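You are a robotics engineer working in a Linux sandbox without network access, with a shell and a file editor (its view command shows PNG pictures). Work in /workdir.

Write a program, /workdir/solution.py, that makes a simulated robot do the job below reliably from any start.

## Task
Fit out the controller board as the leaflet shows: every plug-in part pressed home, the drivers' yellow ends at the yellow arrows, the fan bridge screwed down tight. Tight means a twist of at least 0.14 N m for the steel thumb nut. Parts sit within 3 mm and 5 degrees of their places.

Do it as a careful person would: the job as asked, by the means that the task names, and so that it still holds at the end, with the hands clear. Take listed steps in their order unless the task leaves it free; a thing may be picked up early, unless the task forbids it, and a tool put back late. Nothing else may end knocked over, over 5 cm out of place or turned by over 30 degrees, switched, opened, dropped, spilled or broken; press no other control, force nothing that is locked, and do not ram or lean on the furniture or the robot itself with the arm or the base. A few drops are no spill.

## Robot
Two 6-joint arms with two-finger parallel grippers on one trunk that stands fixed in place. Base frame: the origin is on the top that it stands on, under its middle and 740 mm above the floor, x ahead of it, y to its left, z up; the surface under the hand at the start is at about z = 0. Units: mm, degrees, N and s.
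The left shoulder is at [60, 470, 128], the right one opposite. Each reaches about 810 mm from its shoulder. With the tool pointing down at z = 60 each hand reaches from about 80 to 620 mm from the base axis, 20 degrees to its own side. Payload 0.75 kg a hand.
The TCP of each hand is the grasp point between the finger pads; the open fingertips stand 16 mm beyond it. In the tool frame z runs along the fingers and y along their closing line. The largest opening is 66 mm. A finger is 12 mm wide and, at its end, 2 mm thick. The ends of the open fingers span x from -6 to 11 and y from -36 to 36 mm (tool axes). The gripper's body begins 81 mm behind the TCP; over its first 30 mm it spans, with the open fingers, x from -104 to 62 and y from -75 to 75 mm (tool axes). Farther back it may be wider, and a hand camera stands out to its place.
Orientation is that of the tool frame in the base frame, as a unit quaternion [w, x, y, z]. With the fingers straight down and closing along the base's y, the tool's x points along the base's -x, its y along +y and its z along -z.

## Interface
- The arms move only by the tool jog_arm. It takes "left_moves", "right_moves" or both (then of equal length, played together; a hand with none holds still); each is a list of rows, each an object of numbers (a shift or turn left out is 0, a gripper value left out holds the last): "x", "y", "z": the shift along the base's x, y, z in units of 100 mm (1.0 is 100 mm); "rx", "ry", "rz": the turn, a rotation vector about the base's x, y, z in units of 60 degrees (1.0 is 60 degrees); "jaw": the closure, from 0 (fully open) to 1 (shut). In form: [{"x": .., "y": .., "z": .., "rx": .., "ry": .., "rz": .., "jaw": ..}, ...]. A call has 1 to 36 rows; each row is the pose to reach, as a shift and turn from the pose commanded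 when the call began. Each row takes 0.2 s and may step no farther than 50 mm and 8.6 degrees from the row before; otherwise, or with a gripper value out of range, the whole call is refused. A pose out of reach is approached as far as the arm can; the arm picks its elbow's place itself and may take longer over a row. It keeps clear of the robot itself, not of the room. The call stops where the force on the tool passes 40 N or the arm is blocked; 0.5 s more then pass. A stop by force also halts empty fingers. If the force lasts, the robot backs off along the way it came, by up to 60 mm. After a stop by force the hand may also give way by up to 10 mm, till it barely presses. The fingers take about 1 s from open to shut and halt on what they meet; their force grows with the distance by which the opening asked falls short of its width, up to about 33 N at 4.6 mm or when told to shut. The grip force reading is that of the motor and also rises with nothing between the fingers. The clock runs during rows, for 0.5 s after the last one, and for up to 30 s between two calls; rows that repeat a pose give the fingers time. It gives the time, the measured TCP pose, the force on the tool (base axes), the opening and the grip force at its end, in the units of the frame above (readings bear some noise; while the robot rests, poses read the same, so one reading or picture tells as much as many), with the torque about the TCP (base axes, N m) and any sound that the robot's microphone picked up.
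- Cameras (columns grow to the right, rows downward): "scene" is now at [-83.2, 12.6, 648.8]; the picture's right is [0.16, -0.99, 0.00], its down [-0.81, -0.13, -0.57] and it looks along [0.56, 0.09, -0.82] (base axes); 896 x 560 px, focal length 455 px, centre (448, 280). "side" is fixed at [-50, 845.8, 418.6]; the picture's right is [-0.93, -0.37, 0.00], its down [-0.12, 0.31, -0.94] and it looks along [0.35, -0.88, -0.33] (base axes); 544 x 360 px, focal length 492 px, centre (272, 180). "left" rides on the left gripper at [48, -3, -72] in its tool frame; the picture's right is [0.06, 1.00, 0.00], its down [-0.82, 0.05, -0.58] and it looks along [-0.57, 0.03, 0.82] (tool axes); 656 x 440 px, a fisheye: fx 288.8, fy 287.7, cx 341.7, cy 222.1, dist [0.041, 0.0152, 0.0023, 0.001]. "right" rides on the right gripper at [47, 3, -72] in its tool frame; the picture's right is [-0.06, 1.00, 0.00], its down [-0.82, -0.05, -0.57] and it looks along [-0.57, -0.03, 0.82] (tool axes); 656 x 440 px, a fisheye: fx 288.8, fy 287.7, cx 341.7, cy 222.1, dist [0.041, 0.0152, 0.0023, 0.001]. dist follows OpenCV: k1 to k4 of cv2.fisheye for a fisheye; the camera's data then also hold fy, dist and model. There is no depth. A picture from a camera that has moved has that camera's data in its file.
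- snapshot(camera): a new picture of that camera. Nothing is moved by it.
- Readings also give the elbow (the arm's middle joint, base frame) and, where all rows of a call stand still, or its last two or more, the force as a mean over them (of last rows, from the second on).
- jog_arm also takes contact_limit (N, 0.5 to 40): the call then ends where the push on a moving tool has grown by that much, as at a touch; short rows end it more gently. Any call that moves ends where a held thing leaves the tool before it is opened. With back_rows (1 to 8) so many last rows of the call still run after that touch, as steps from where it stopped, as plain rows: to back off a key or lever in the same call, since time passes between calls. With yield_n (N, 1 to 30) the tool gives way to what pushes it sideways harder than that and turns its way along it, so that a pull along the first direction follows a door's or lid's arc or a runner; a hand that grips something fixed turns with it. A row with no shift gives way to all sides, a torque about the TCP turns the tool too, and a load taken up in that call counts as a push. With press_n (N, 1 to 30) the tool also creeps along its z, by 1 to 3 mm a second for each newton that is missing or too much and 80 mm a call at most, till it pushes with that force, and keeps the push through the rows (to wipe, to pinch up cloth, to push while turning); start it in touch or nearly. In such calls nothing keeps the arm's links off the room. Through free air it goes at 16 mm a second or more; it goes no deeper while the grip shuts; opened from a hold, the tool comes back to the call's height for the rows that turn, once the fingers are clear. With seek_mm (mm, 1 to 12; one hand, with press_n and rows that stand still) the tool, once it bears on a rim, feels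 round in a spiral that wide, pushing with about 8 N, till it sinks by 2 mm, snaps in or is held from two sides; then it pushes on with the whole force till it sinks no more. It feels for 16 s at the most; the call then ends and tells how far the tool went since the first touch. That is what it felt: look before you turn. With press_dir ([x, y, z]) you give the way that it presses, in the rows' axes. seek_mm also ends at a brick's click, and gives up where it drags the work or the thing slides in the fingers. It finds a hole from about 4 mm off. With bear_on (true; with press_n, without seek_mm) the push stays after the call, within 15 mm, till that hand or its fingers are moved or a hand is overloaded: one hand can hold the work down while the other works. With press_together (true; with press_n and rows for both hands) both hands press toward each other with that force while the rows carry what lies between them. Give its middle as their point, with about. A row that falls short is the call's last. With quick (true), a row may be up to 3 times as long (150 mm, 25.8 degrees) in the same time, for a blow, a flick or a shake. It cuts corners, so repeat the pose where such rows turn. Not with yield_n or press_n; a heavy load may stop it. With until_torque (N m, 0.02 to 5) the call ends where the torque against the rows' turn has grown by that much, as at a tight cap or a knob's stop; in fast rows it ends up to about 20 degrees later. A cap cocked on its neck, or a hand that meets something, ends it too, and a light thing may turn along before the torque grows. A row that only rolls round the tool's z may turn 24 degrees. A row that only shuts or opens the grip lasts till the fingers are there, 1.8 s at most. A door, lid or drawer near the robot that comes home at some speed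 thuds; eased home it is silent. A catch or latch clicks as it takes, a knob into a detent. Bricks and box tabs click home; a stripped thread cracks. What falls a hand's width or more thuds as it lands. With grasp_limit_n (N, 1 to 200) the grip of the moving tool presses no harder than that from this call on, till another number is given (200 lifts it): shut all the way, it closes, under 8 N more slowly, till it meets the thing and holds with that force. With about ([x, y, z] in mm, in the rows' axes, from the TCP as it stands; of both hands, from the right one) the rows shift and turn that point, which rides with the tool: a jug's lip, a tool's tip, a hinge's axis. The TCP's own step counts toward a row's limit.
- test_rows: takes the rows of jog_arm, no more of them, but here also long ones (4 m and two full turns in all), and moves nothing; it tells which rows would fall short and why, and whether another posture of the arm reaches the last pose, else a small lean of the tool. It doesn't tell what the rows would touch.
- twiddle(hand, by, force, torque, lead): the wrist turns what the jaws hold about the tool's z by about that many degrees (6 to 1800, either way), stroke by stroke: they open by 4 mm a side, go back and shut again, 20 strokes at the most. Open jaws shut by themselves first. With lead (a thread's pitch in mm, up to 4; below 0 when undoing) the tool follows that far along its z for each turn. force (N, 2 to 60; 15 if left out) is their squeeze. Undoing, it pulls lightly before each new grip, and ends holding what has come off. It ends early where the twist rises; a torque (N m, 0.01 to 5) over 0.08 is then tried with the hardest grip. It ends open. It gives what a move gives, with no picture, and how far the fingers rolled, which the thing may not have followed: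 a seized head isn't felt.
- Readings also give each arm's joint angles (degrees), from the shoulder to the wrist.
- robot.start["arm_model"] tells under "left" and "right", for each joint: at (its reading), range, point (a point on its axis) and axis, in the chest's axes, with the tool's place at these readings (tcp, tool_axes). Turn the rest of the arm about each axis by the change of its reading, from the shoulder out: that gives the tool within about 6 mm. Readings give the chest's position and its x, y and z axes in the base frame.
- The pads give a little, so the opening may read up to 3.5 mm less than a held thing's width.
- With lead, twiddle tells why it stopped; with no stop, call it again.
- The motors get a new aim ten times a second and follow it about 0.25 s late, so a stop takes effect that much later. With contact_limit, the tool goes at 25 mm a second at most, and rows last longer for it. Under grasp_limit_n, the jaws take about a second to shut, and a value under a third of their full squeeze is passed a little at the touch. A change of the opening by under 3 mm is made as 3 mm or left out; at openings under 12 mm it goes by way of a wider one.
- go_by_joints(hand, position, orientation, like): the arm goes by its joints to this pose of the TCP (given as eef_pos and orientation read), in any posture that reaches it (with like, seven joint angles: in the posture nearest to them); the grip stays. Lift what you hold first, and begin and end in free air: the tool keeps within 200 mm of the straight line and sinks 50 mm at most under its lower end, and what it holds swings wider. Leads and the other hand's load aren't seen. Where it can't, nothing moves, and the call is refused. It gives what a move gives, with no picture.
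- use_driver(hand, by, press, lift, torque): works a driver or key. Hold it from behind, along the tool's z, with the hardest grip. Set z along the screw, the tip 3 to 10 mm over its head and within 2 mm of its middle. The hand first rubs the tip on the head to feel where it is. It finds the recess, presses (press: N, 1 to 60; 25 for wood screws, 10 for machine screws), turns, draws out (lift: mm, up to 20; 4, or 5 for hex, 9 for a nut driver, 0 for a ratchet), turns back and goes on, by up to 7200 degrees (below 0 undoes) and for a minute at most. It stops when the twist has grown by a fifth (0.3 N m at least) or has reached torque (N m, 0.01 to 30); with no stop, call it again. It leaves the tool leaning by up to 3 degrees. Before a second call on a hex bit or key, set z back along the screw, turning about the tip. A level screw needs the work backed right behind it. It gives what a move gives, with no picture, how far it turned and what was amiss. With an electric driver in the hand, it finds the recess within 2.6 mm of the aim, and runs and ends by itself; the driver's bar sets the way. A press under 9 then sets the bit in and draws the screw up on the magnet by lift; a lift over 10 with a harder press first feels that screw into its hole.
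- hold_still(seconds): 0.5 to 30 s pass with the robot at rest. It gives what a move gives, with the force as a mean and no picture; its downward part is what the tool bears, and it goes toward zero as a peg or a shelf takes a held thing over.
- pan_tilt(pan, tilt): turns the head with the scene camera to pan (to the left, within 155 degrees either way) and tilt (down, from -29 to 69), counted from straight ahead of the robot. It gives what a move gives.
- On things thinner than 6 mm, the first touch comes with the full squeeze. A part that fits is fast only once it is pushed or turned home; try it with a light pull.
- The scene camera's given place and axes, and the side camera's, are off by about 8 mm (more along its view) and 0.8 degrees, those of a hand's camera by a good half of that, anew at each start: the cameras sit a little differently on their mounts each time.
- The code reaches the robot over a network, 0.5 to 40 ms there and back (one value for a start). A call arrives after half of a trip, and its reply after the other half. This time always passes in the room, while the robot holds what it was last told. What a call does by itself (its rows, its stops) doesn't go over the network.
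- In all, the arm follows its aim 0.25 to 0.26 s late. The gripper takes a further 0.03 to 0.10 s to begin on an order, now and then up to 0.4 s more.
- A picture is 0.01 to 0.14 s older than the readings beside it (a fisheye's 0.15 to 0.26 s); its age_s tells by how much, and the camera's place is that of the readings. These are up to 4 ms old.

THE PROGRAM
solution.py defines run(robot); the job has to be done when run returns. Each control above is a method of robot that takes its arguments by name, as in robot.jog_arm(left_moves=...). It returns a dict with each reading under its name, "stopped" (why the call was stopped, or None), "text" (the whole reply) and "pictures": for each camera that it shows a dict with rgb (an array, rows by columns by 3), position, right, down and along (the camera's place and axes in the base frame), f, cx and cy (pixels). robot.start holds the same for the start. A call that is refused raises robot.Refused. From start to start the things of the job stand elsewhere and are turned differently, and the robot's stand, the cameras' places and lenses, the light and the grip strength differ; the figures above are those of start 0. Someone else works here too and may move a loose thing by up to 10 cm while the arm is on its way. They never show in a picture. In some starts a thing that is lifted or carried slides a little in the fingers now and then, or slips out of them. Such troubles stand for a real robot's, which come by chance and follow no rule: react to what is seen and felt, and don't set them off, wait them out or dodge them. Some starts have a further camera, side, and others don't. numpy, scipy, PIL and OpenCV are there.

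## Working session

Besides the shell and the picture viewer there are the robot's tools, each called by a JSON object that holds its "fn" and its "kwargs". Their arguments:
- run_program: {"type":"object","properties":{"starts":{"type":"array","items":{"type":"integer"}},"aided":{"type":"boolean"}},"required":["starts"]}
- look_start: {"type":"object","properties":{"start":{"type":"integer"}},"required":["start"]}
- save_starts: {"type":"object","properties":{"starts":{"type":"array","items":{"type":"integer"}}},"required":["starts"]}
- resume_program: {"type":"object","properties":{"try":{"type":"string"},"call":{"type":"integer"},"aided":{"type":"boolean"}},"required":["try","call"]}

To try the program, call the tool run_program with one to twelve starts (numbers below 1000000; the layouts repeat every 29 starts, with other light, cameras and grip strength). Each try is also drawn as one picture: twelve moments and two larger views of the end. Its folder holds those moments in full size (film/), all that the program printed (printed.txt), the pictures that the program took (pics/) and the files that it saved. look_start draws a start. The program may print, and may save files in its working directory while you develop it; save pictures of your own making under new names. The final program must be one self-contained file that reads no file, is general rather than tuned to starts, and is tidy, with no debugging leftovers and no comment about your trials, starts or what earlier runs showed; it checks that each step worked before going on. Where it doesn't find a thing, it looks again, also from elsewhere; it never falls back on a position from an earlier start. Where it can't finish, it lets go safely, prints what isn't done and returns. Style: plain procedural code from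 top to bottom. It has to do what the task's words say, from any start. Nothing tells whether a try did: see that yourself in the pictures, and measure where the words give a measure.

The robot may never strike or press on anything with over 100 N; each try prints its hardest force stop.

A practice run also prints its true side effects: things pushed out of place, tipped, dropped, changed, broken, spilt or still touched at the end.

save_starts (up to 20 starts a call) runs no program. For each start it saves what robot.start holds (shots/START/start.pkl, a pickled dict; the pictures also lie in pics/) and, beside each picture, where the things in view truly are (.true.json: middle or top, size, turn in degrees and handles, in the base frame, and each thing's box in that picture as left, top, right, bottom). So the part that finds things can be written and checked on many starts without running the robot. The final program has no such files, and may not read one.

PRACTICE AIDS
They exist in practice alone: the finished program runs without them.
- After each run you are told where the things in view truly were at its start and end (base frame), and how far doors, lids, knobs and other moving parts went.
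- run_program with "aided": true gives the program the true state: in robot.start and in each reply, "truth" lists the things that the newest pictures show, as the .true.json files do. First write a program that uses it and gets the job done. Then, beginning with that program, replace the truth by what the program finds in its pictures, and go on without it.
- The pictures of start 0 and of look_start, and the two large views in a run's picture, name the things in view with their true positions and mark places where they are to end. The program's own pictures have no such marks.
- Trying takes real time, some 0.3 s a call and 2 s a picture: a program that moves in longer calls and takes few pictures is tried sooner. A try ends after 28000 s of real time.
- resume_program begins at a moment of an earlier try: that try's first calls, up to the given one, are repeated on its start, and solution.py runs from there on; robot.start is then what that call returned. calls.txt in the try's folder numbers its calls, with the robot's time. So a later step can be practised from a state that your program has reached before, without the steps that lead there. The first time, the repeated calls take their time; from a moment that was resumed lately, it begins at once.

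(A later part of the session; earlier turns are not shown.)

```bash
cd /workdir; cat src/a_geometry.py src/b_models.py
```

```text
import functools
import itertools
from types import SimpleNamespace as Record

import cv2
import numpy as np
from scipy.ndimage import gaussian_filter
from scipy.spatial.transform import Rotation

cv2.setNumThreads(1)
norm = np.linalg.norm
inverse = np.linalg.inv
X, Y, Z = np.eye(3)


# ---------------------------------------------------------------- poses

def pose(turn=np.eye(3), place=(0, 0, 0)):
    matrix = np.eye(4)
    matrix[:3, :3] = turn
    matrix[:3, 3] = place
    return matrix


def shift(x, y, z):
    return pose(place=(x, y, z))


def turn_by(vector):
    return cv2.Rodrigues(np.asarray(vector, float))[0]


def turn_about(axis, degrees):
    return turn_by(np.radians(degrees) * np.asarray(axis, float))


def turn_vector(turn):
    return Rotation.from_matrix(turn[:3, :3]).as_rotvec()


def angle_between(a, b):
    """The angle in degrees between the turns of two poses."""
    return np.degrees(np.arccos(np.clip((np.sum(a[:3, :3] * b[:3, :3]) - 1) / 2, -1, 1)))


def distance(a, b):
    return norm(a[:3, 3] - b[:3, 3])


def unit(vector):
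    vector = np.asarray(vector, float)
    return vector / (norm(vector, axis=-1, keepdims=True) + 1e-12)


def frame(z, x):
    """The turn whose z axis lies along z and whose x axis lies nearest to x."""
    z = unit(z)
    x = unit(x - z * (np.asarray(x) @ z))
    return np.array([x, np.cross(z, x), z]).T


def carry(matrix, points):
    return np.asarray(points, float) @ matrix[:3, :3].T + matrix[:3, 3]


def nudged(matrix, step):
    """A pose shifted by step[:3] and turned in place by the rotation vector step[3:]."""
    return pose(turn_by(step[3:]) @ matrix[:3, :3], matrix[:3, 3] + step[:3])


def step_between(a, b):
    return np.r_[b[:3, 3] - a[:3, 3], turn_vector(b[:3, :3] @ a[:3, :3].T)]


# ---------------------------------------------------------------- shapes made of convex solids

def loft(lower, upper, paint, role="solid"):
    """A convex solid between two polygons. A "mark" is only seen, a "hull" is only touched."""
    return Record(lower=np.array(lower, float), upper=np.array(upper, float), paint=paint, role=role)


def box(xs, ys, zs, paint, role="solid"):
    corners = [(xs[0], ys[0]), (xs[1], ys[0]), (xs[1], ys[1]), (xs[0], ys[1])]
    return prism(corners, zs, paint, role)


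def block(x, y, length, width, zs, paint, role="solid"):
    return box((x - length / 2, x + length / 2), (y - width / 2, y + width / 2), zs, paint, role)


def prism(corners, zs, paint, role="solid"):
    return loft([(*c, zs[0]) for c in corners], [(*c, zs[1]) for c in corners], paint, role)


def cylinder(x, y, radius, zs, paint, role="solid", sides=12):
    angles = np.arange(sides) * 2 * np.pi / sides
    radius *= 1 + (np.pi / sides) ** 2 / 3
    return prism(np.c_[x + radius * np.cos(angles), y + radius * np.sin(angles)], zs, paint, role)


def solid_faces(solid):
    """The faces (as corner lists) and the edges (ends, the two faces, whether rounded) of a solid."""
    low, up, count = solid.lower, solid.upper, len(solid.lower)
    faces, edges = [low, up], []
    for i in range(count):
        k = (i + 1) % count
        faces.append(np.array([low[i], low[k], up[k], up[i]]))
        edges += [(low[i], low[k], 0, 2 + i, False), (up[i], up[k], 1, 2 + i, False),
                  (low[k], up[k], 2 + i, 2 + k, count > 6)]
    return faces, edges


def planes_of(solids):
    """The bounding planes of solids, padded to one row of equal length for each solid."""
    rows = []
    for solid in solids:
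        middle = (solid.lower.mean(0) + solid.upper.mean(0)) / 2
        row = []
        for face in solid_faces(solid)[0]:
            normal = unit(np.cross(face - face[0], np.roll(face, -1, 0) - face[0]).sum(0))
            normal *= np.sign(normal @ (face.mean(0) - middle))
            row.append(np.r_[normal, normal @ face.mean(0)])
        rows.append(row)
    longest = max(map(len, rows))
    corners = [np.r_[s.lower, s.upper] for s in solids]
    middles = np.array([(c.min(0) + c.max(0)) / 2 for c in corners])
    return Record(planes=np.array([row + row[-1:] * (longest - len(row)) for row in rows], np.float32),
                  middles=middles, radii=np.array([norm(c - m, axis=1).max() for c, m in zip(corners, middles)]))


def face_samples(face, spacing):
    """Points spread evenly over a face, and the area that each stands for."""
    if len(face) == 4:
        u, v = (max(1, round(norm(face[k] - face[0]) / spacing)) for k in (1, 3))
        a, b = np.meshgrid((np.arange(u) + 0.5) / u, (np.arange(v) + 0.5) / v)
        a, b = a.reshape(-1, 1), b.reshape(-1, 1)
        points = (1 - b) * ((1 - a) * face[0] + a * face[1]) + b * ((1 - a) * face[3] + a * face[2])
    else:
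        middle = face.mean(0)
        rings = max(1, round(norm(face[0] - middle) / spacing))
        points = np.concatenate([middle + np.sqrt((k + 0.5) / rings) * (face - middle) for k in range(rings)])
    area = norm(np.cross(face - face[0], np.roll(face, -1, 0) - face[0]).sum(0)) / 2
    return points, np.full(len(points), area / len(points))


def in_batches(function, size, *columns):
    """Applies a function to long arrays a part at a time, to spare memory."""
    return np.concatenate([function(*(column[k:k + size] for column in columns)) for k in range(0, len(columns[0]) or 1, size)])


def clearance(bounds, points):
    """About how far each point lies outside the nearest solid; below zero inside."""
    if len(points) > 20000:
        return in_batches(lambda some: clearance(bounds, some), 20000, points)
    planes = bounds.planes
    heights = np.asarray(points, np.float32) @ planes[:, :, :3].reshape(-1, 3).T - planes[:, :, 3].ravel()
    return heights.reshape(len(points), *planes.shape[:2]).max(2).min(1)


def make_shape(solids, spacing):
    """Gathers solids into a shape, with samples of its edges about spacing apart."""
    seen = [s for s in solids if s.role != "hull"]
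    firm = [s for s in solids if s.role != "mark"]
    shape = Record(solids=seen, firm=firm, seen=planes_of(seen), bulk=planes_of(firm),
                   paints=np.array([PAINT_NAMES.index(s.paint) for s in seen]),
                   corners=np.concatenate([np.r_[s.lower, s.upper] for s in firm]))
    shape.middle = (shape.corners.min(0) + shape.corners.max(0)) / 2
    shape.radius = norm(shape.corners - shape.middle, axis=1).max() + 0.5
    rows = []
    for index, solid in enumerate(seen):
        for a, b, face_a, face_b, rounded in solid_faces(solid)[1]:
            length = norm(b - a)
            if length > 0.4:
                count = max(1, round(length / spacing))
                for k in range(count):
                    rows.append([*(a + (b - a) * (k + 0.5) / count), *unit(b - a), length / count,
                                 index, face_a, face_b, rounded])
    rows = np.array(rows)
    rows = rows[clearance(shape.seen, rows[:, :3]) > -0.02]
    shape.edges = Record(points=rows[:, :3], tangents=rows[:, 3:6], lengths=rows[:, 6], solids=rows[:, 7].astype(int),
                         faces=rows[:, 8:10].astype(int), rounded=rows[:, 10] > 0)
    shape.boldness = np.where(shape.paints == PAINT_NAMES.index("gold"), 0.2, 1.0)[shape.edges.solids]
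    return shape


def cast(bounds, eye, rays):
    """Where unit rays from the eye first meet the solids: range, solid and face (inf, -1, 0 for a miss)."""
    offsets = (bounds.middles - eye).astype(np.float32)
    rays = rays.astype(np.float32)
    along = rays @ offsets.T
    ray, solid = np.nonzero(np.sum(offsets ** 2, 1) - along * np.abs(along) < bounds.radii ** 2)
    ranges, solids, faces = np.full(len(rays), np.inf), np.full(len(rays), -1), np.zeros(len(rays), int)
    slope = np.einsum("nfk,nk->nf", bounds.planes[solid, :, :3], rays[ray]) + 1e-9
    reach = (bounds.planes[:, :, 3] - bounds.planes[:, :, :3] @ eye).astype(np.float32)[solid] / slope
    entries = np.where(slope < 0, reach, -np.inf)
    face = entries.argmax(1)
    entry = entries[np.arange(len(face)), face]
    hit = np.nonzero((entry > 0) & (entry < np.where(slope > 0, reach, np.inf).min(1)))[0]
    hit = hit[np.argsort(-entry[hit])]
    ranges[ray[hit]], solids[ray[hit]], faces[ray[hit]] = entry[hit], solid[hit], face[hit]
    return ranges, solids, faces


# ---------------------------------------------------------------- cameras

def project(lens, points):
    """Pixels of points given in a camera's frame."""
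    radius = np.hypot(points[..., 0], points[..., 1]) + 1e-9
    if lens.dist is None:
        scale = 1 / np.maximum(points[..., 2], 1e-3)
    else:
        angle = np.arctan2(radius, points[..., 2])
        scale = angle * np.polyval([*lens.dist[::-1], 1], np.minimum(angle, 1.6) ** 2) / radius
    return points[..., :2] * scale[..., None] * lens.focal + lens.centre


def pixel_rays(lens, pixels):
    flat = (np.asarray(pixels, float) - lens.centre) / lens.focal
    radius = norm(flat, axis=-1, keepdims=True) + 1e-9
    angle = np.arctan(radius) if lens.dist is None else radius
    if lens.dist is not None:
        for _ in range(12):
            angle = radius / np.polyval([*lens.dist[::-1], 1], angle ** 2)
    return np.concatenate([flat / radius * np.sin(angle), np.cos(angle)], -1)


def pixels_of(view, points):
    return project(view.lens, (points - view.pose[:3, 3]) @ view.pose[:3, :3])


def sample(image, pixels, outside=0):
    """The image at pixels of any array shape, by linear interpolation."""
    flat = np.asarray(pixels, np.float32).reshape(-1, 2)
    count = len(flat)
    padded = np.zeros((count // 512 + 1, 512, 2), np.float32)
    padded.reshape(-1, 2)[:count] = flat
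    values = cv2.remap(image, padded, None, cv2.INTER_LINEAR, borderValue=(outside,) * 4)
    return values.reshape(-1, *image.shape[2:])[:count].reshape(*np.shape(pixels)[:-1], *image.shape[2:])


def blur(image, sigma):
    return cv2.GaussianBlur(image, (0, 0), sigma)


# ---------------------------------------------------------------- the things of the job

# Each paint's red, green and blue, how much its shade varies and how much it gleams.
PAINTS = {
    "mat": (77, 110, 159, 0.28, 0.001), "holder": (188, 189, 189, 0.38, 0.013), "pcb": (30, 98, 56, 0.3, 0.05),
    "steel": (135, 138, 141, 0.45, 0.2), "brass": (80, 85, 20, 0.8, 0.004), "yellow": (185, 160, 25, 0.5, 0.04),
    "socket": (52, 54, 51, 1.2, 0.002), "hole": (36, 36, 35, 1.5, 0.002), "red socket": (127, 48, 41, 0.4, 0.025),
    "blue socket": (48, 81, 135, 0.6, 0.006), "green socket": (47, 98, 57, 0.8, 0.004), "teal": (68, 107, 118, 0.3, 0.003),
    "orange socket": (125, 66, 20, 0.8, 0.015), "finger": (30, 30, 29, 0.9, 0.002), "black": (46, 47, 47, 1.2, 0.003),
    "navy": (48, 82, 155, 0.85, 0.004), "groove": (20, 34, 68, 0.9, 0.002), "purple": (69, 43, 105, 0.45, 0.03),
    "gold": (125, 100, 35, 0.7, 0.018), "copper": (85, 56, 38, 1.0, 0.008), "red": (185, 42, 33, 0.45, 0.03),
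    "blue": (54, 114, 200, 0.42, 0.018), "green": (76, 155, 94, 0.55, 0.006), "orange": (188, 104, 52, 0.55, 0.03),
    "grey": (152, 153, 156, 0.45, 0.003), "cream": (171, 166, 154, 0.55, 0.04), "tray": (151, 37, 36, 0.55, 0.005),
    "paper": (209, 212, 204, 0.6, 0.009), "wood": (215, 185, 135, 0.35, 0.002)}
PAINT_NAMES = list(PAINTS)
PAINT_COLOURS = np.array(list(PAINTS.values()))[:, :3]
SHINY = np.array([name in ("steel", "brass", "gold", "copper") for name in PAINTS])

PCB_TOP, SOCKET_TOP, POST_TOP, STUD_TOP = 12.0, 22.0, 47.7, 66.5
DRIVER_SOCKETS = [(36, 48), (36, 16), (36, -16), (36, -48)]
POSTS = [(36, 80), (36, -80)]
SOCKETS = {"red fuse": (-6, 70), "blue fuse": (-6, 26), "relay": (-6, -22), "memory stick": (-6, -70),
           "green plug": (-44, 55), "orange plug": (-44, 0), "black plug": (-44, -55)}
STICK_POCKET = (-22, -26.2, 16)
PLUG_WIDTHS = {"green plug": 20, "orange plug": 15, "black plug": 10}


def socket_solids(x, y, length, width, heights, paint, slots):
    """A block with slots (offset in y, length, width) marked on its top."""
    top = heights[1]
    return [block(x, y, length, width, heights, paint)] + \
        [block(x, y + offset, along, across, (top - 0.5, top + 0.03), "hole", "mark") for offset, along, across in slots]


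def board_solids():
    heights = (PCB_TOP, SOCKET_TOP)
    solids = [block(0, 0, 130.5, 198.5, (0, 10.3), "steel"), block(0, 0, 123.7, 191.7, (10.3, PCB_TOP), "pcb"),
              block(0, 0, 175.2, 23.2, (0, 2.7), "steel")]
    solids += [cylinder(x, 0, 4.8, (2.7, 6), "steel") for x in (-77, 77)]
    for x, y in DRIVER_SOCKETS:
        solids += socket_solids(x, y, 23.8, 18.8, heights, "socket", [(6.35, 20, 2.3), (-6.35, 20, 2.3)])
        solids.append(prism([(15.8, y - 7.5), (23.1, y), (15.8, y + 7.5)], (PCB_TOP - 0.5, PCB_TOP + 0.03), "yellow", "mark"))
    for colour in ("red", "blue"):
        solids += socket_solids(*SOCKETS[colour + " fuse"], 10.8, 23.8, heights, colour + " socket", [(0, 2.2, 16)])
    solids += socket_solids(*SOCKETS["relay"], 17.8, 25.8, heights, "socket", [(6.5, 7.8, 2.3), (-6.5, 7.8, 2.3)])
    solids += socket_solids(*SOCKETS["memory stick"], 9.8, 17.8, heights, "socket", [(0, 6, 13.6)])
    for name, paint in zip(PLUG_WIDTHS, ("green socket", "orange socket", "socket")):
        width = PLUG_WIDTHS[name]
        solids += socket_solids(*SOCKETS[name], 11.8, width + 4.1, heights, paint, [(0, 7.9, width + 0.7)])
    for x, y in POSTS:
        solids += [cylinder(x, y, 4.8, (PCB_TOP, POST_TOP), "brass"), cylinder(x, y, 2.3, (POST_TOP, STUD_TOP), "steel")]
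    return solids + [cylinder(-44, y, 3.9, (PCB_TOP, 20.5), "black") for y in (85, -85)]


def driver_holder_solids():
    solids = [block(0, 0, 169.8, 100, (0, 5.6), "holder")]
    for y in (26, -26):
        for x in (0, 50):
            solids += socket_solids(x, y, 27.6, 22.6, (5.6, 11.9), "holder", [(6.35, 20, 2.3), (-6.35, 20, 2.3)])
        solids.append(cylinder(-55, y, 2, (5.6, 10), "holder"))
    return solids


def plug_holder_solids():
    heights = (5.6, 14)
    solids = [block(0, 0, 169.8, 100, (0, 5.6), "holder")]
    for y in (26, -26):
        solids += socket_solids(-62, y, 9.8, 24, heights, "holder", [(0, 2.2, 16)])
    solids += socket_solids(-22, 26, 15.4, 23, heights, "holder", [(6.5, 7.8, 2.3), (-6.5, 7.8, 2.3)])
    solids += socket_solids(*STICK_POCKET[:2], 13.6, 20.5, (5.6, 16), "holder", [(0, 6, 13.6)])
    for x, y, width in ((22, 26, 20), (22, -26, 15), (64, 0, 10)):
        solids += socket_solids(x, y, 15.5, width + 8.2, heights, "holder", [(0, 7.9, width + 0.7)])
    return solids


def bridge_solids():
    solids = [block(0, 0, 44, 183.6, (0, 6), "teal"), block(0, 0, 39.2, 39.2, (6, 21), "black"),
              cylinder(0, 0, 8.3, (20.5, 21.03), "steel", "mark")]
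    solids += [cylinder(0, y, 2.9, (-0.03, 6.03), "hole", "mark") for y in (80, -80)]
    return solids + [cylinder(x, y, 2.6, (20.5, 21.03), "steel", "mark", 8) for x in (16, -16) for y in (16, -16)]


def rest_solids():
    return [block(0, 0, 30, 150, (0, 3), "holder")] + [block(0, y, 50, 10, (0, 12), "holder") for y in (56, -56)]


def tray_solids():
    return [block(0, 0, 170, 100, (0, 2), "tray")] + [block(x, 0, 2, 100, (2, 24), "tray") for x in (84, -84)] \
        + [block(0, y, 166, 2, (2, 24), "tray") for y in (49, -49)]


def leaflet_solids():
    """A leaning sheet and the room behind it, from its lower edge."""
    return [loft([(0, -210, 0), (200, -210, 0), (200, 210, 0), (0, 210, 0)],
                 [(152, -210, 260), (200, -210, 260), (200, 210, 260), (152, 210, 260)], "paper")]


def bench_solids():
    """The bare top beside the mat, from the mat's edge."""
    return [box((-400, 400), (-300, 0), (-1, 0.05), "wood", "mark"), box((-400, 400), (-300, 0), (-2, -1), "wood", "hull")]


def finger_solids(side):
    """A finger in the tool's frame when the jaws are shut."""
    sections = [[(x, side * y, z) for x, y in ((x0, y0), (x1, y0), (x1, y1), (x0, y1))] for x0, x1, y0, y1, z in
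                ((-1.7, 8.2, 0, 2, 16.3), (-19.3, 17.4, 5, 25.7, -32), (-26, 30, 6.5, 26, -42), (-26, 31, 8, 26, -81))]
    return [loft(near, far, "finger") for near, far in zip(sections, sections[1:])]


# A part's frame has its origin where it bears on its socket, and the board's axes once it is home.

def driver_solids():
    solids = [box((-5.2, 10.1), (-7.6, 7.6), (2.4, 4.05), "purple"), box((-10.2, -5.2), (-7.6, 7.6), (2.35, 4.95), "yellow"),
              box((-4.5, 9.4), (-6.35, 6.35), (4.05, 17), "navy")]
    solids += [block(2.45, y, 13.96, 1.6, (7, 17.03), "groove", "mark") for y in (np.arange(4) - 1.5) * 2.85]
    for y in (-6.35, 6.35):
        solids += [block(0, y, 20.15, 2.45, (0, 2.4), "black"), block(0, y, 18.6, 0.9, (-6.1, 0), "gold", "hull")]
        solids += [block(x, y, 0.8, 0.8, (-6.1, 0), "gold", "mark") for x in (np.arange(8) - 3.5) * 2.54]
    return solids


def fuse_solids(paint):
    return [block(0, 0, 4.6, 18.8, (0, 12.2), paint)] + [block(0, y, 0.5, 5.4, (-6.8, 0), "steel") for y in (-4.65, 4.65)]


def relay_solids():
    return [block(0, 0, 14.9, 22.8, (0, 24.8), "grey")] + [block(0, y, 6.1, 1, (-7.9, 0), "copper") for y in (-6.5, 6.5)]


def stick_solids():
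    return [block(0, 0, 7.5, 16, (0.8, 33), "cream"), block(0, 0, 4.5, 12, (-9.6, 0.8), "steel")]


def plug_solids(paint, width):
    solids = [block(0, 0, 11.7, width, (0, 13.9), paint), block(0, 0, 6.4, width - 0.75, (-8.1, 0), paint)]
    for y in np.arange(2.5 - width / 2, width / 2, 5):
        solids += [box((-5.88, 5.88), (y - 1.45, y + 1.45), (4.15, 7.45), "hole", "mark"),
                   cylinder(0, y, 1.6, (13.5, 13.93), "steel", "mark", 8)]
    return solids


def nut_solids():
    return [cylinder(0, 0, 9.65, (4, 13.1), "steel", sides=16), cylinder(0, 0, 7, (0, 4), "steel"),
            cylinder(0, 0, 2.9, (12.5, 13.13), "hole", "mark"), cylinder(0, 0, 2.7, (-0.03, 0.5), "hole", "mark")]


PART_SOLIDS = {"driver": driver_solids(), "red fuse": fuse_solids("red"), "blue fuse": fuse_solids("blue"),
               "relay": relay_solids(), "memory stick": stick_solids(), "nut": nut_solids(),
               **{name: plug_solids(name.split()[0], width) for name, width in PLUG_WIDTHS.items()}}
SHAPES = {kind: make_shape(solids, 2.0) for kind, solids in PART_SOLIDS.items()}
SHAPES.update({kind: make_shape(solids, 5.0) for kind, solids in (
    ("board", board_solids()), ("driver holder", driver_holder_solids()), ("plug holder", plug_holder_solids()),
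    ("bridge", bridge_solids()), ("rest", rest_solids()), ("tray", tray_solids()), ("leaflet", leaflet_solids()),
    ("bench", bench_solids()))})
FAINTNESS = {"memory stick": 2.0}
FINGERS = {side: make_shape(finger_solids(side), 3.0) for side in (1, -1)}


def make_thing(kind, place):
    return Record(kind=kind, shape=SHAPES[kind], pose=place)
```

```bash
cd /workdir; cat src/c_arm.py src/d_grid.py src/e_edges.py
```

```text
# ---------------------------------------------------------------- the arms: geometry and calibration

JOINT_AXES = np.array([-Z, Y, Y, -X, Y, -X])
TOOL_TURN = np.array([-Z, Y, X]).T
FULL_GAP = 66.0
# How far off may be: six joint zeros and two sags (degrees), the arm's foot and its camera's mount (mm, radians).
ERROR_SPREAD = np.array([1.0, 0.7, 0.7, 3, 3, 3, 0.5, 0.5, 8, 8, 2, 0.004, 0.004, 0.002, 3, 3, 7, 0.008, 0.008, 0.008])
FRICTION = np.array([0.2, 1.0, 0.42, 0.4, 0.28, 0.3])
MODEL_NOISE = np.array([0.7, 0.7, 0.7, 0.003, 0.003, 0.003])


def read_tool(reply, hand):
    w, x, y, z = reply[hand + "_orientation"]
    return pose(Rotation.from_quat([x, y, z, w]).as_matrix(), reply[hand + "_eef_pos"])


def read_camera(picture):
    axes = np.array([picture["right"], picture["down"], picture["along"]]).T
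    return pose(Rotation.from_matrix(axes).as_matrix(), picture["position"])


def make_arm(start, hand):
    model = start["arm_model"][hand]
    chest = pose(np.array(start["chest axes"]).T, start["chest position"])
    shoulder, elbow, wrist, tcp = carry(chest, [model["point"][1], model["point"][3], model["point"][5], model["tcp"]])
    arm = Record(hand=hand, shoulder=shoulder, links=[0, norm(elbow - shoulder), norm(wrist - elbow), 0, 0, norm(tcp - wrist)],
                 errors=np.zeros(len(ERROR_SPREAD)), doubt=np.diag(ERROR_SPREAD ** 2), sightings=[], fix=None, held=None, failures=[],
                 command=read_tool(start, hand), gap=start[hand + "_finger_gap"], jaw=0.0,
                 in_step=False, leads=np.c_[[0, -0.5, -0.4, 0, -0.1, 0], FRICTION],
                 lead_doubts=np.array([np.diag([0.5, 0.3]) ** 2 * friction for friction in FRICTION]))
    readings, ranges = np.delete(model["at"], 2), np.delete(model["range"], 2, 0)
    arm.joints = joints_for(arm, arm.command, readings)
    arm.senses = np.sign(np.sum(np.delete(model["axis"], 2, 0) @ chest[:3, :3].T * chain(arm, arm.joints)[2], 1))
    arm.zeros = arm.joints - arm.senses * readings
    arm.limits = np.sort(arm.senses[:, None] * ranges, 1) + arm.zeros[:, None]
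    arm.home = np.array([15 * np.sign(shoulder[1]), -88, 85, 0, 93, 15 * np.sign(shoulder[1])])
    arm.mount = inverse(arm.command) @ read_camera(start["pictures"][hand])
    arm.grip = inverse(arm.mount)
    return arm


def chain(arm, joints):
    """The tool's pose at these joint angles, with each joint's place and axis."""
    turn, point, points, axes = np.eye(3), arm.shoulder, [], []
    for axis, angle, link in zip(JOINT_AXES, joints, arm.links):
        points.append(point)
        axes.append(turn @ axis)
        turn = turn @ turn_about(axis, angle)
        point = point + link * turn[:, 0]
    return pose(turn @ TOOL_TURN, point), np.array(points), np.array(axes)


def joints_for(arm, tools, like):
    """The joint angles for tool poses, in the posture nearest to like; nan where it is too far."""
    _, upper, fore, _, _, hand = arm.links
    x, y, z = np.moveaxis(tools[..., :3, 3] - hand * tools[..., :3, 2] - arm.shoulder, -1, 0)
    bend = (x * x + y * y + z * z - upper ** 2 - fore ** 2) / (2 * upper * fore)
    waist, elbow = np.arctan2(y, x), np.arccos(np.where(np.abs(bend) <= 1, bend, np.nan))
    lift = -np.arctan2(z, np.hypot(x, y)) - np.arctan2(fore * np.sin(elbow), upper + fore * bend)
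    across = np.stack([-np.sin(waist), np.cos(waist), 0 * waist], -1)
    along = np.cos(lift + elbow)[..., None] * np.cross(across, Z) - np.sin(lift + elbow)[..., None] * Z
    rest = np.stack([along, across, np.cross(along, across)], -2) @ tools[..., :3, :3] @ TOOL_TURN.T
    joints = np.degrees(np.stack([-waist, lift, elbow, np.arctan2(-rest[..., 1, 0], -rest[..., 2, 0]),
                                  np.arccos(np.clip(rest[..., 0, 0], -1, 1)), np.arctan2(-rest[..., 0, 1], rest[..., 0, 2])], -1))
    flipped = wrapped(joints * [1, 1, 1, 1, -1, 1] + [0, 0, 0, 180, 0, 180])
    ways = [np.abs(posture - like)[..., 3:5].sum(-1, keepdims=True) for posture in (joints, flipped)]
    return np.where(ways[1] < ways[0], flipped, joints)


def wrapped(degrees):
    return (degrees + 180) % 360 - 180


def sags(joints):
    """How strongly gravity bends the shoulder and the elbow, roughly from 0 to 1."""
    upper, fore = np.cos(np.radians([joints[..., 1], joints[..., 1] + joints[..., 2]]))
    return np.stack([0.55 * upper + 0.45 * fore, fore], -1)


def joint_errors(arm, joints):
    return arm.errors[:6] + (arm.errors[6:8] * sags(joints)) @ np.eye(2, 6, 1)


def true_foot(arm):
    return shift(*arm.shoulder) @ nudged(np.eye(4), arm.errors[8:14]) @ shift(*-arm.shoulder)


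def true_mount(arm):
    return arm.mount @ nudged(np.eye(4), arm.errors[14:])


def model_camera(arm, joints):
    """Where the hand's camera truly is at these joint readings, and how each of the arm's errors nudges it."""
    tool, points, axes = chain(arm, joints + joint_errors(arm, joints))
    camera = true_foot(arm) @ tool @ true_mount(arm)
    by_joint = np.radians(np.c_[np.cross(axes, camera[:3, 3] - points), axes])
    by_foot = np.r_[np.eye(3, 6), np.c_[np.cross(np.eye(3), camera[:3, 3] - arm.shoulder), np.eye(3)]]
    return camera, np.r_[by_joint, by_joint[1:3] * sags(joints)[:, None], by_foot, np.kron(np.eye(2), camera[:3, :3].T)].T


def calibrate(arm, rounds):
    """Fits the arm's errors to the places at which its camera has found itself."""
    for _ in range(rounds):
        matrix, pull = np.diag(ERROR_SPREAD ** -2), -arm.errors * ERROR_SPREAD ** -2
        for sighting in arm.sightings:
            camera, moves = model_camera(arm, sighting.joints)
            miss = step_between(camera, sighting.pose)
            weighted = moves.T @ sighting.certainty / np.sqrt(1 + (miss @ sighting.certainty @ miss) / 30)
            matrix, pull = matrix + weighted @ moves, pull + weighted @ miss
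        arm.doubt = inverse(matrix)
        arm.errors = arm.errors + arm.doubt @ pull


def local_fix(arm, camera):
    """What the last picture showed the model to be off by, fading with the way from where it was taken."""
    if arm.fix is None:
        return np.zeros(6)
    return arm.fix.step * np.exp(-(distance(camera, arm.fix.camera) / 150) ** 2 - (angle_between(camera, arm.fix.camera) / 45) ** 2)


def tool_at(arm, joints=None):
    """The true pose of the tool at some joint readings, by default the present ones."""
    camera = model_camera(arm, arm.joints if joints is None else joints)[0]
    return nudged(camera, local_fix(arm, camera)) @ arm.grip


def joints_to(arm, tools, like):
    """The joint readings at which the tool truly has these poses."""
    cameras = tools @ inverse(arm.grip)
    if cameras.ndim == 2:
        cameras = nudged(cameras, -local_fix(arm, cameras))
    joints = joints_for(arm, inverse(true_foot(arm)) @ cameras @ inverse(true_mount(arm)), like)
    return joints - joint_errors(arm, joints)


def joint_room(arm, joints):
    """How many degrees are left to the nearest joint limit or to a straight elbow or wrist; below zero out of reach."""
    room = np.minimum(joints - arm.limits[:, 0] - [0, 0, 27, 0, 0, 0], arm.limits[:, 1] - joints).min(-1)
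    return np.nan_to_num(np.minimum(room, np.abs(joints[..., 4]) - 14), nan=-99)


def fingers_at(tool, gap):
    return [Record(kind="finger", shape=FINGERS[side], pose=tool @ shift(0, side * gap / 2, 0)) for side in (1, -1)]


# ---------------------------------------------------------------- where a camera is: the mat's grid

GRID_PITCH = 50.0


def mat_mask(image):
    red, green, blue = cv2.split(blur(image, 1.5) + 2)
    mat = (blue > 1.25 * red) & (blue < 3.6 * red) & (green > 1.1 * red) & (blue > 1.12 * green) & (blue < 1.85 * green)
    return (mat & (blue > 35)).astype(np.uint8)


def grid_marks(view):
    """Rays to bits of the mat's lines, in the camera's frame, the axis that each bit fixes and its strength."""
    eye = view.pose[:3, 3]
    cell = max(eye[2], 110) / 170
    steps = np.arange(-300, 300) * cell
    ground = np.stack([*np.meshgrid(eye[0] + steps, eye[1] + steps, indexing="ij"), np.zeros((600, 600))], -1)
    pixels = pixels_of(view, ground).astype(np.float32)
    red, green, blue = cv2.split(blur(view.sharp, 0.35) + 4)
    light = cv2.remap(np.log(0.6 * red + 0.4 * green), pixels, None, cv2.INTER_LINEAR)
    on_mat = cv2.remap(cv2.erode(mat_mask(view.sharp), np.ones((3, 3))), pixels, None, cv2.INTER_NEAREST)
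    points, axes, strengths = [], [], []
    for axis in (0, 1):
        flat, mat = (light, on_mat) if axis == 0 else (light.T.copy(), on_mat.T.copy())
        smooth = cv2.GaussianBlur(flat, (19, 7), sigmaX=4.0, sigmaY=0.9)[:, 4::9]
        mat = cv2.erode(mat, np.ones((9, 13)), borderValue=0)[:, 4::9] > 0
        above, below = smooth - np.roll(smooth, 3, 0), smooth - np.roll(smooth, -3, 0)
        ridge = (above + below) / 2
        before, after = np.roll(ridge, 1, 0), np.roll(ridge, -1, 0)
        floor = max(0.012, 3.5 * np.median(np.abs(ridge[mat]))) if mat.any() else 1
        peak = mat & (ridge > before) & (ridge >= after) & (ridge > floor) & (ridge < 0.3)
        i, k = np.nonzero(peak & (np.minimum(above, below) > 0.45 * ridge))
        across = i + 0.5 * (before - after)[i, k] / (before + after - 2 * ridge)[i, k]
        found = (np.c_[across, 4 + 9 * k] - 300) * cell
        points.append(found if axis == 0 else found[:, ::-1])
        axes.append(np.full(len(i), axis))
        strengths.append(np.minimum(ridge[i, k] / floor, 2.5))
    points = np.concatenate(points)
    rays = unit(np.c_[points, np.full(len(points), -eye[2])]) @ view.pose[:3, :3]
    return Record(rays=rays, axes=np.concatenate(axes), strengths=np.concatenate(strengths))


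def grid_lock(view, marks, spread):
    """Searches the camera's turn and height for those at which the marks repeat with the grid's pitch.

    Returns that pose, and where the lines then lie modulo the pitch."""
    rays = marks.rays @ view.pose[:3, :3].T
    weights = marks.strengths * rays[:, 2] ** 2
    random = np.random.default_rng(0)
    width = np.array([spread, spread, spread, 0.8 * spread])
    tries = random.normal(size=(2500, 4)) * width
    for _ in range(6):
        turned = np.einsum("hij,nj->hni", Rotation.from_rotvec(tries[:, :3]).as_matrix(), rays, optimize=True)
        height = view.pose[2, 3] * (1 + tries[:, 3:])
        ground = np.where(marks.axes == 0, turned[..., 0], turned[..., 1]) * height / -turned[..., 2]
        waves = weights * np.exp(2j * np.pi / GRID_PITCH * ground.astype(np.float32))
        sums = np.array([waves[:, marks.axes == axis].sum(1) for axis in (0, 1)]).T
        order = np.argsort(-np.abs(sums).sum(1))
        best, phase = tries[order[0]], np.angle(sums[order[0]]) * GRID_PITCH / (2 * np.pi)
        width *= 0.5
        tries = np.r_[tries[order[:10]], np.repeat(tries[order[:10]], 30, 0) + random.normal(size=(300, 4)) * width]
    locked = nudged(view.pose, np.r_[0, 0, view.pose[2, 3] * best[3], best[:3]])
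    return locked, locked[:2, 3] + phase


def grid_terms(camera, marks, origin):
    """How far the marks miss the grid's lines, in pixels, and how a nudge of the camera changes that."""
    rays = marks.rays @ camera[:3, :3].T
    across = np.eye(3)[marks.axes]
    ranges = camera[2, 3] / -np.minimum(rays[:, 2], -0.05)
    along = np.sum((camera[:3, 3] + rays * ranges[:, None]) * across, 1) - origin[marks.axes]
    normals = across + np.outer(np.sum(rays * across, 1) / -np.minimum(rays[:, 2], -0.05), Z)
    scale = 290 / (ranges * norm(normals, axis=1))
    misses = ((along + GRID_PITCH / 2) % GRID_PITCH - GRID_PITCH / 2) * scale
    return misses, np.c_[normals, np.cross(rays * ranges[:, None], normals)] * scale[:, None]


# ---------------------------------------------------------------- matching the edges of shapes with pictures

PIXELS_PER_RADIAN = 290.0


def trace(things, eye, rays):
    """What unit rays from the eye meet first, the mat at the latest: range, thing (-1: mat), paint and normal."""
    hits = Record(ranges=np.minimum(eye[2] / np.maximum(-rays[:, 2], 1e-3), 2000), things=np.full(len(rays), -1),
                  paints=np.zeros(len(rays), int), normals=np.tile(Z, (len(rays), 1)))
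    for index, thing in enumerate(things):
        turn, shape = thing.pose[:3, :3], thing.shape
        local_eye = (eye - thing.pose[:3, 3]) @ turn
        offset = turn @ (shape.middle - local_eye)
        along = rays @ offset
        near = np.nonzero(offset @ offset - along * np.abs(along) < shape.radius ** 2)[0]
        if len(near):
            ranges, solids, faces = cast(shape.seen, local_eye, rays[near] @ turn)
            first = ranges < hits.ranges[near] + 1.5 * (hits.things[near] < 0)
            near, solids, faces = near[first], solids[first], faces[first]
            hits.ranges[near], hits.things[near], hits.paints[near] = ranges[first], index, shape.paints[solids]
            hits.normals[near] = shape.seen.planes[solids, faces, :3] @ turn.T
    return hits


def visible_edges(view, thing, others):
    """The edge samples of a thing that a view should show, and the change of tone expected across each."""
    eye, edges = view.pose[:3, 3], thing.shape.edges
    planes = thing.shape.seen.planes[edges.solids[:, None], edges.faces]
    facing = planes[..., :3] @ carry(inverse(thing.pose), eye) > planes[..., 3]
    points = carry(thing.pose, edges.points)
    inside = sample(view.valid, pixels_of(view, points)) > 0.99
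    index = np.nonzero(inside & np.where(edges.rounded, facing.sum(1) == 1, facing.any(1)))[0]
    rays, tangents = points[index] - eye, edges.tangents[index] @ thing.pose[:3, :3].T
    ranges = norm(rays, axis=1)
    across = np.cross(rays / ranges[:, None], tangents)
    spans = norm(across, axis=1) * edges.lengths[index] * PIXELS_PER_RADIAN / ranges
    across = unit(across)
    side = across * ranges[:, None] * 0.9 / PIXELS_PER_RADIAN
    hits = trace([thing, *others, *view.fingers], eye, unit(np.r_[rays - side, rays + side]))
    own, paints = hits.things.reshape(2, -1) == 0, hits.paints.reshape(2, -1)
    normals, depths = hits.normals.reshape(2, -1, 3), hits.ranges.reshape(2, -1) - ranges
    slack = 0.3 + 1.2 * ranges / PIXELS_PER_RADIAN / np.maximum(0.2, np.abs(np.sum(normals * unit(rays), 2)))
    tones = np.sqrt(PAINT_COLOURS[paints] * (0.75 + 0.25 * normals[..., 2:]))
    seen = (own & (np.abs(depths) < slack)).any(0) & (depths > -slack).all(0) & (spans > 0.7)
    seen &= (paints[0] != paints[1]) | (np.sum(normals[0] * normals[1], 1) < 0.85) | (depths.max(0) > 4)
    return Record(index=index[seen], points=edges.points[index[seen]], across=across[seen], spans=spans[seen],
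                  changes=(tones[1] - tones[0])[seen] * ~SHINY[paints[:, seen]].any(0)[:, None],
                  paints=paints[:, seen], own=own[:, seen])


def edge_terms(view, place, edges, reach):
    """Looks for each edge up to reach pixels to both sides of where a thing at this place would show it.

    Returns how far off each was found, its weight, and how a nudge of the thing moves it."""
    eye, points = view.pose[:3, 3], carry(place, edges.points)
    sizes = norm(points - eye, axis=1, keepdims=True) / PIXELS_PER_RADIAN
    across = unit(edges.across - unit(points - eye) * np.sum(edges.across * unit(points - eye), 1, keepdims=True))
    middle = pixels_of(view, points)
    sideways = pixels_of(view, points + across * sizes) - middle
    lengthways = pixels_of(view, points + np.cross(across, unit(points - eye)) * sizes) - middle
    lengthways *= np.minimum(edges.spans, 9)[:, None] / 3
    steps = np.arange(-np.ceil(2 * reach) - 3, np.ceil(2 * reach) + 4) / 2
    pixels = middle[:, None, None] + steps[:, None, None] * sideways[:, None, None] \
        + np.array([-1, 0, 1])[:, None] * lengthways[:, None, None]
    profile = sample(view.sharp, pixels).mean(2)
    slopes = (profile[:, 3:-1] + profile[:, 4:] - profile[:, 1:-3] - profile[:, :-4]) / 3
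    to_tones = 0.5 / np.sqrt(profile[:, 3:-3] + 4)
    before, here, after = (norm(part * to_tones, axis=2) for part in (slopes[:, :-2], slopes[:, 1:-1], slopes[:, 2:]))
    agreement = np.einsum("nsk,nk->ns", slopes[:, 1:-1] * to_tones, unit(edges.changes)) / (here + 1e-6)
    sureness = np.clip(norm(edges.changes, axis=1, keepdims=True) / 2.5, 0, 1)
    offsets = steps[3:-3] + 0.25 * (before - after) / np.minimum(before + after - 2 * here, -1e-6)
    scores = ((here > before) & (here >= after)) * here ** 2 / (here ** 2 + view.grain ** 2) * here ** 0.25
    scores *= 1 - sureness * np.clip(0.55 - agreement, 0, 0.95)
    best = (scores * np.exp(-0.5 * (steps[3:-3] / (0.6 * reach)) ** 2)).argmax(1)
    rows = np.arange(len(best))
    weights = np.minimum(scores[rows, best], 1) * np.minimum(edges.spans, 6) / 6
    moves = np.c_[across, np.cross(points - place[:3, 3], across)] / sizes
    return np.clip(offsets[rows, best], -reach, reach), weights, moves


def tapered(misses, width):
    return np.maximum(0, 1 - (misses / width) ** 2) ** 2
```

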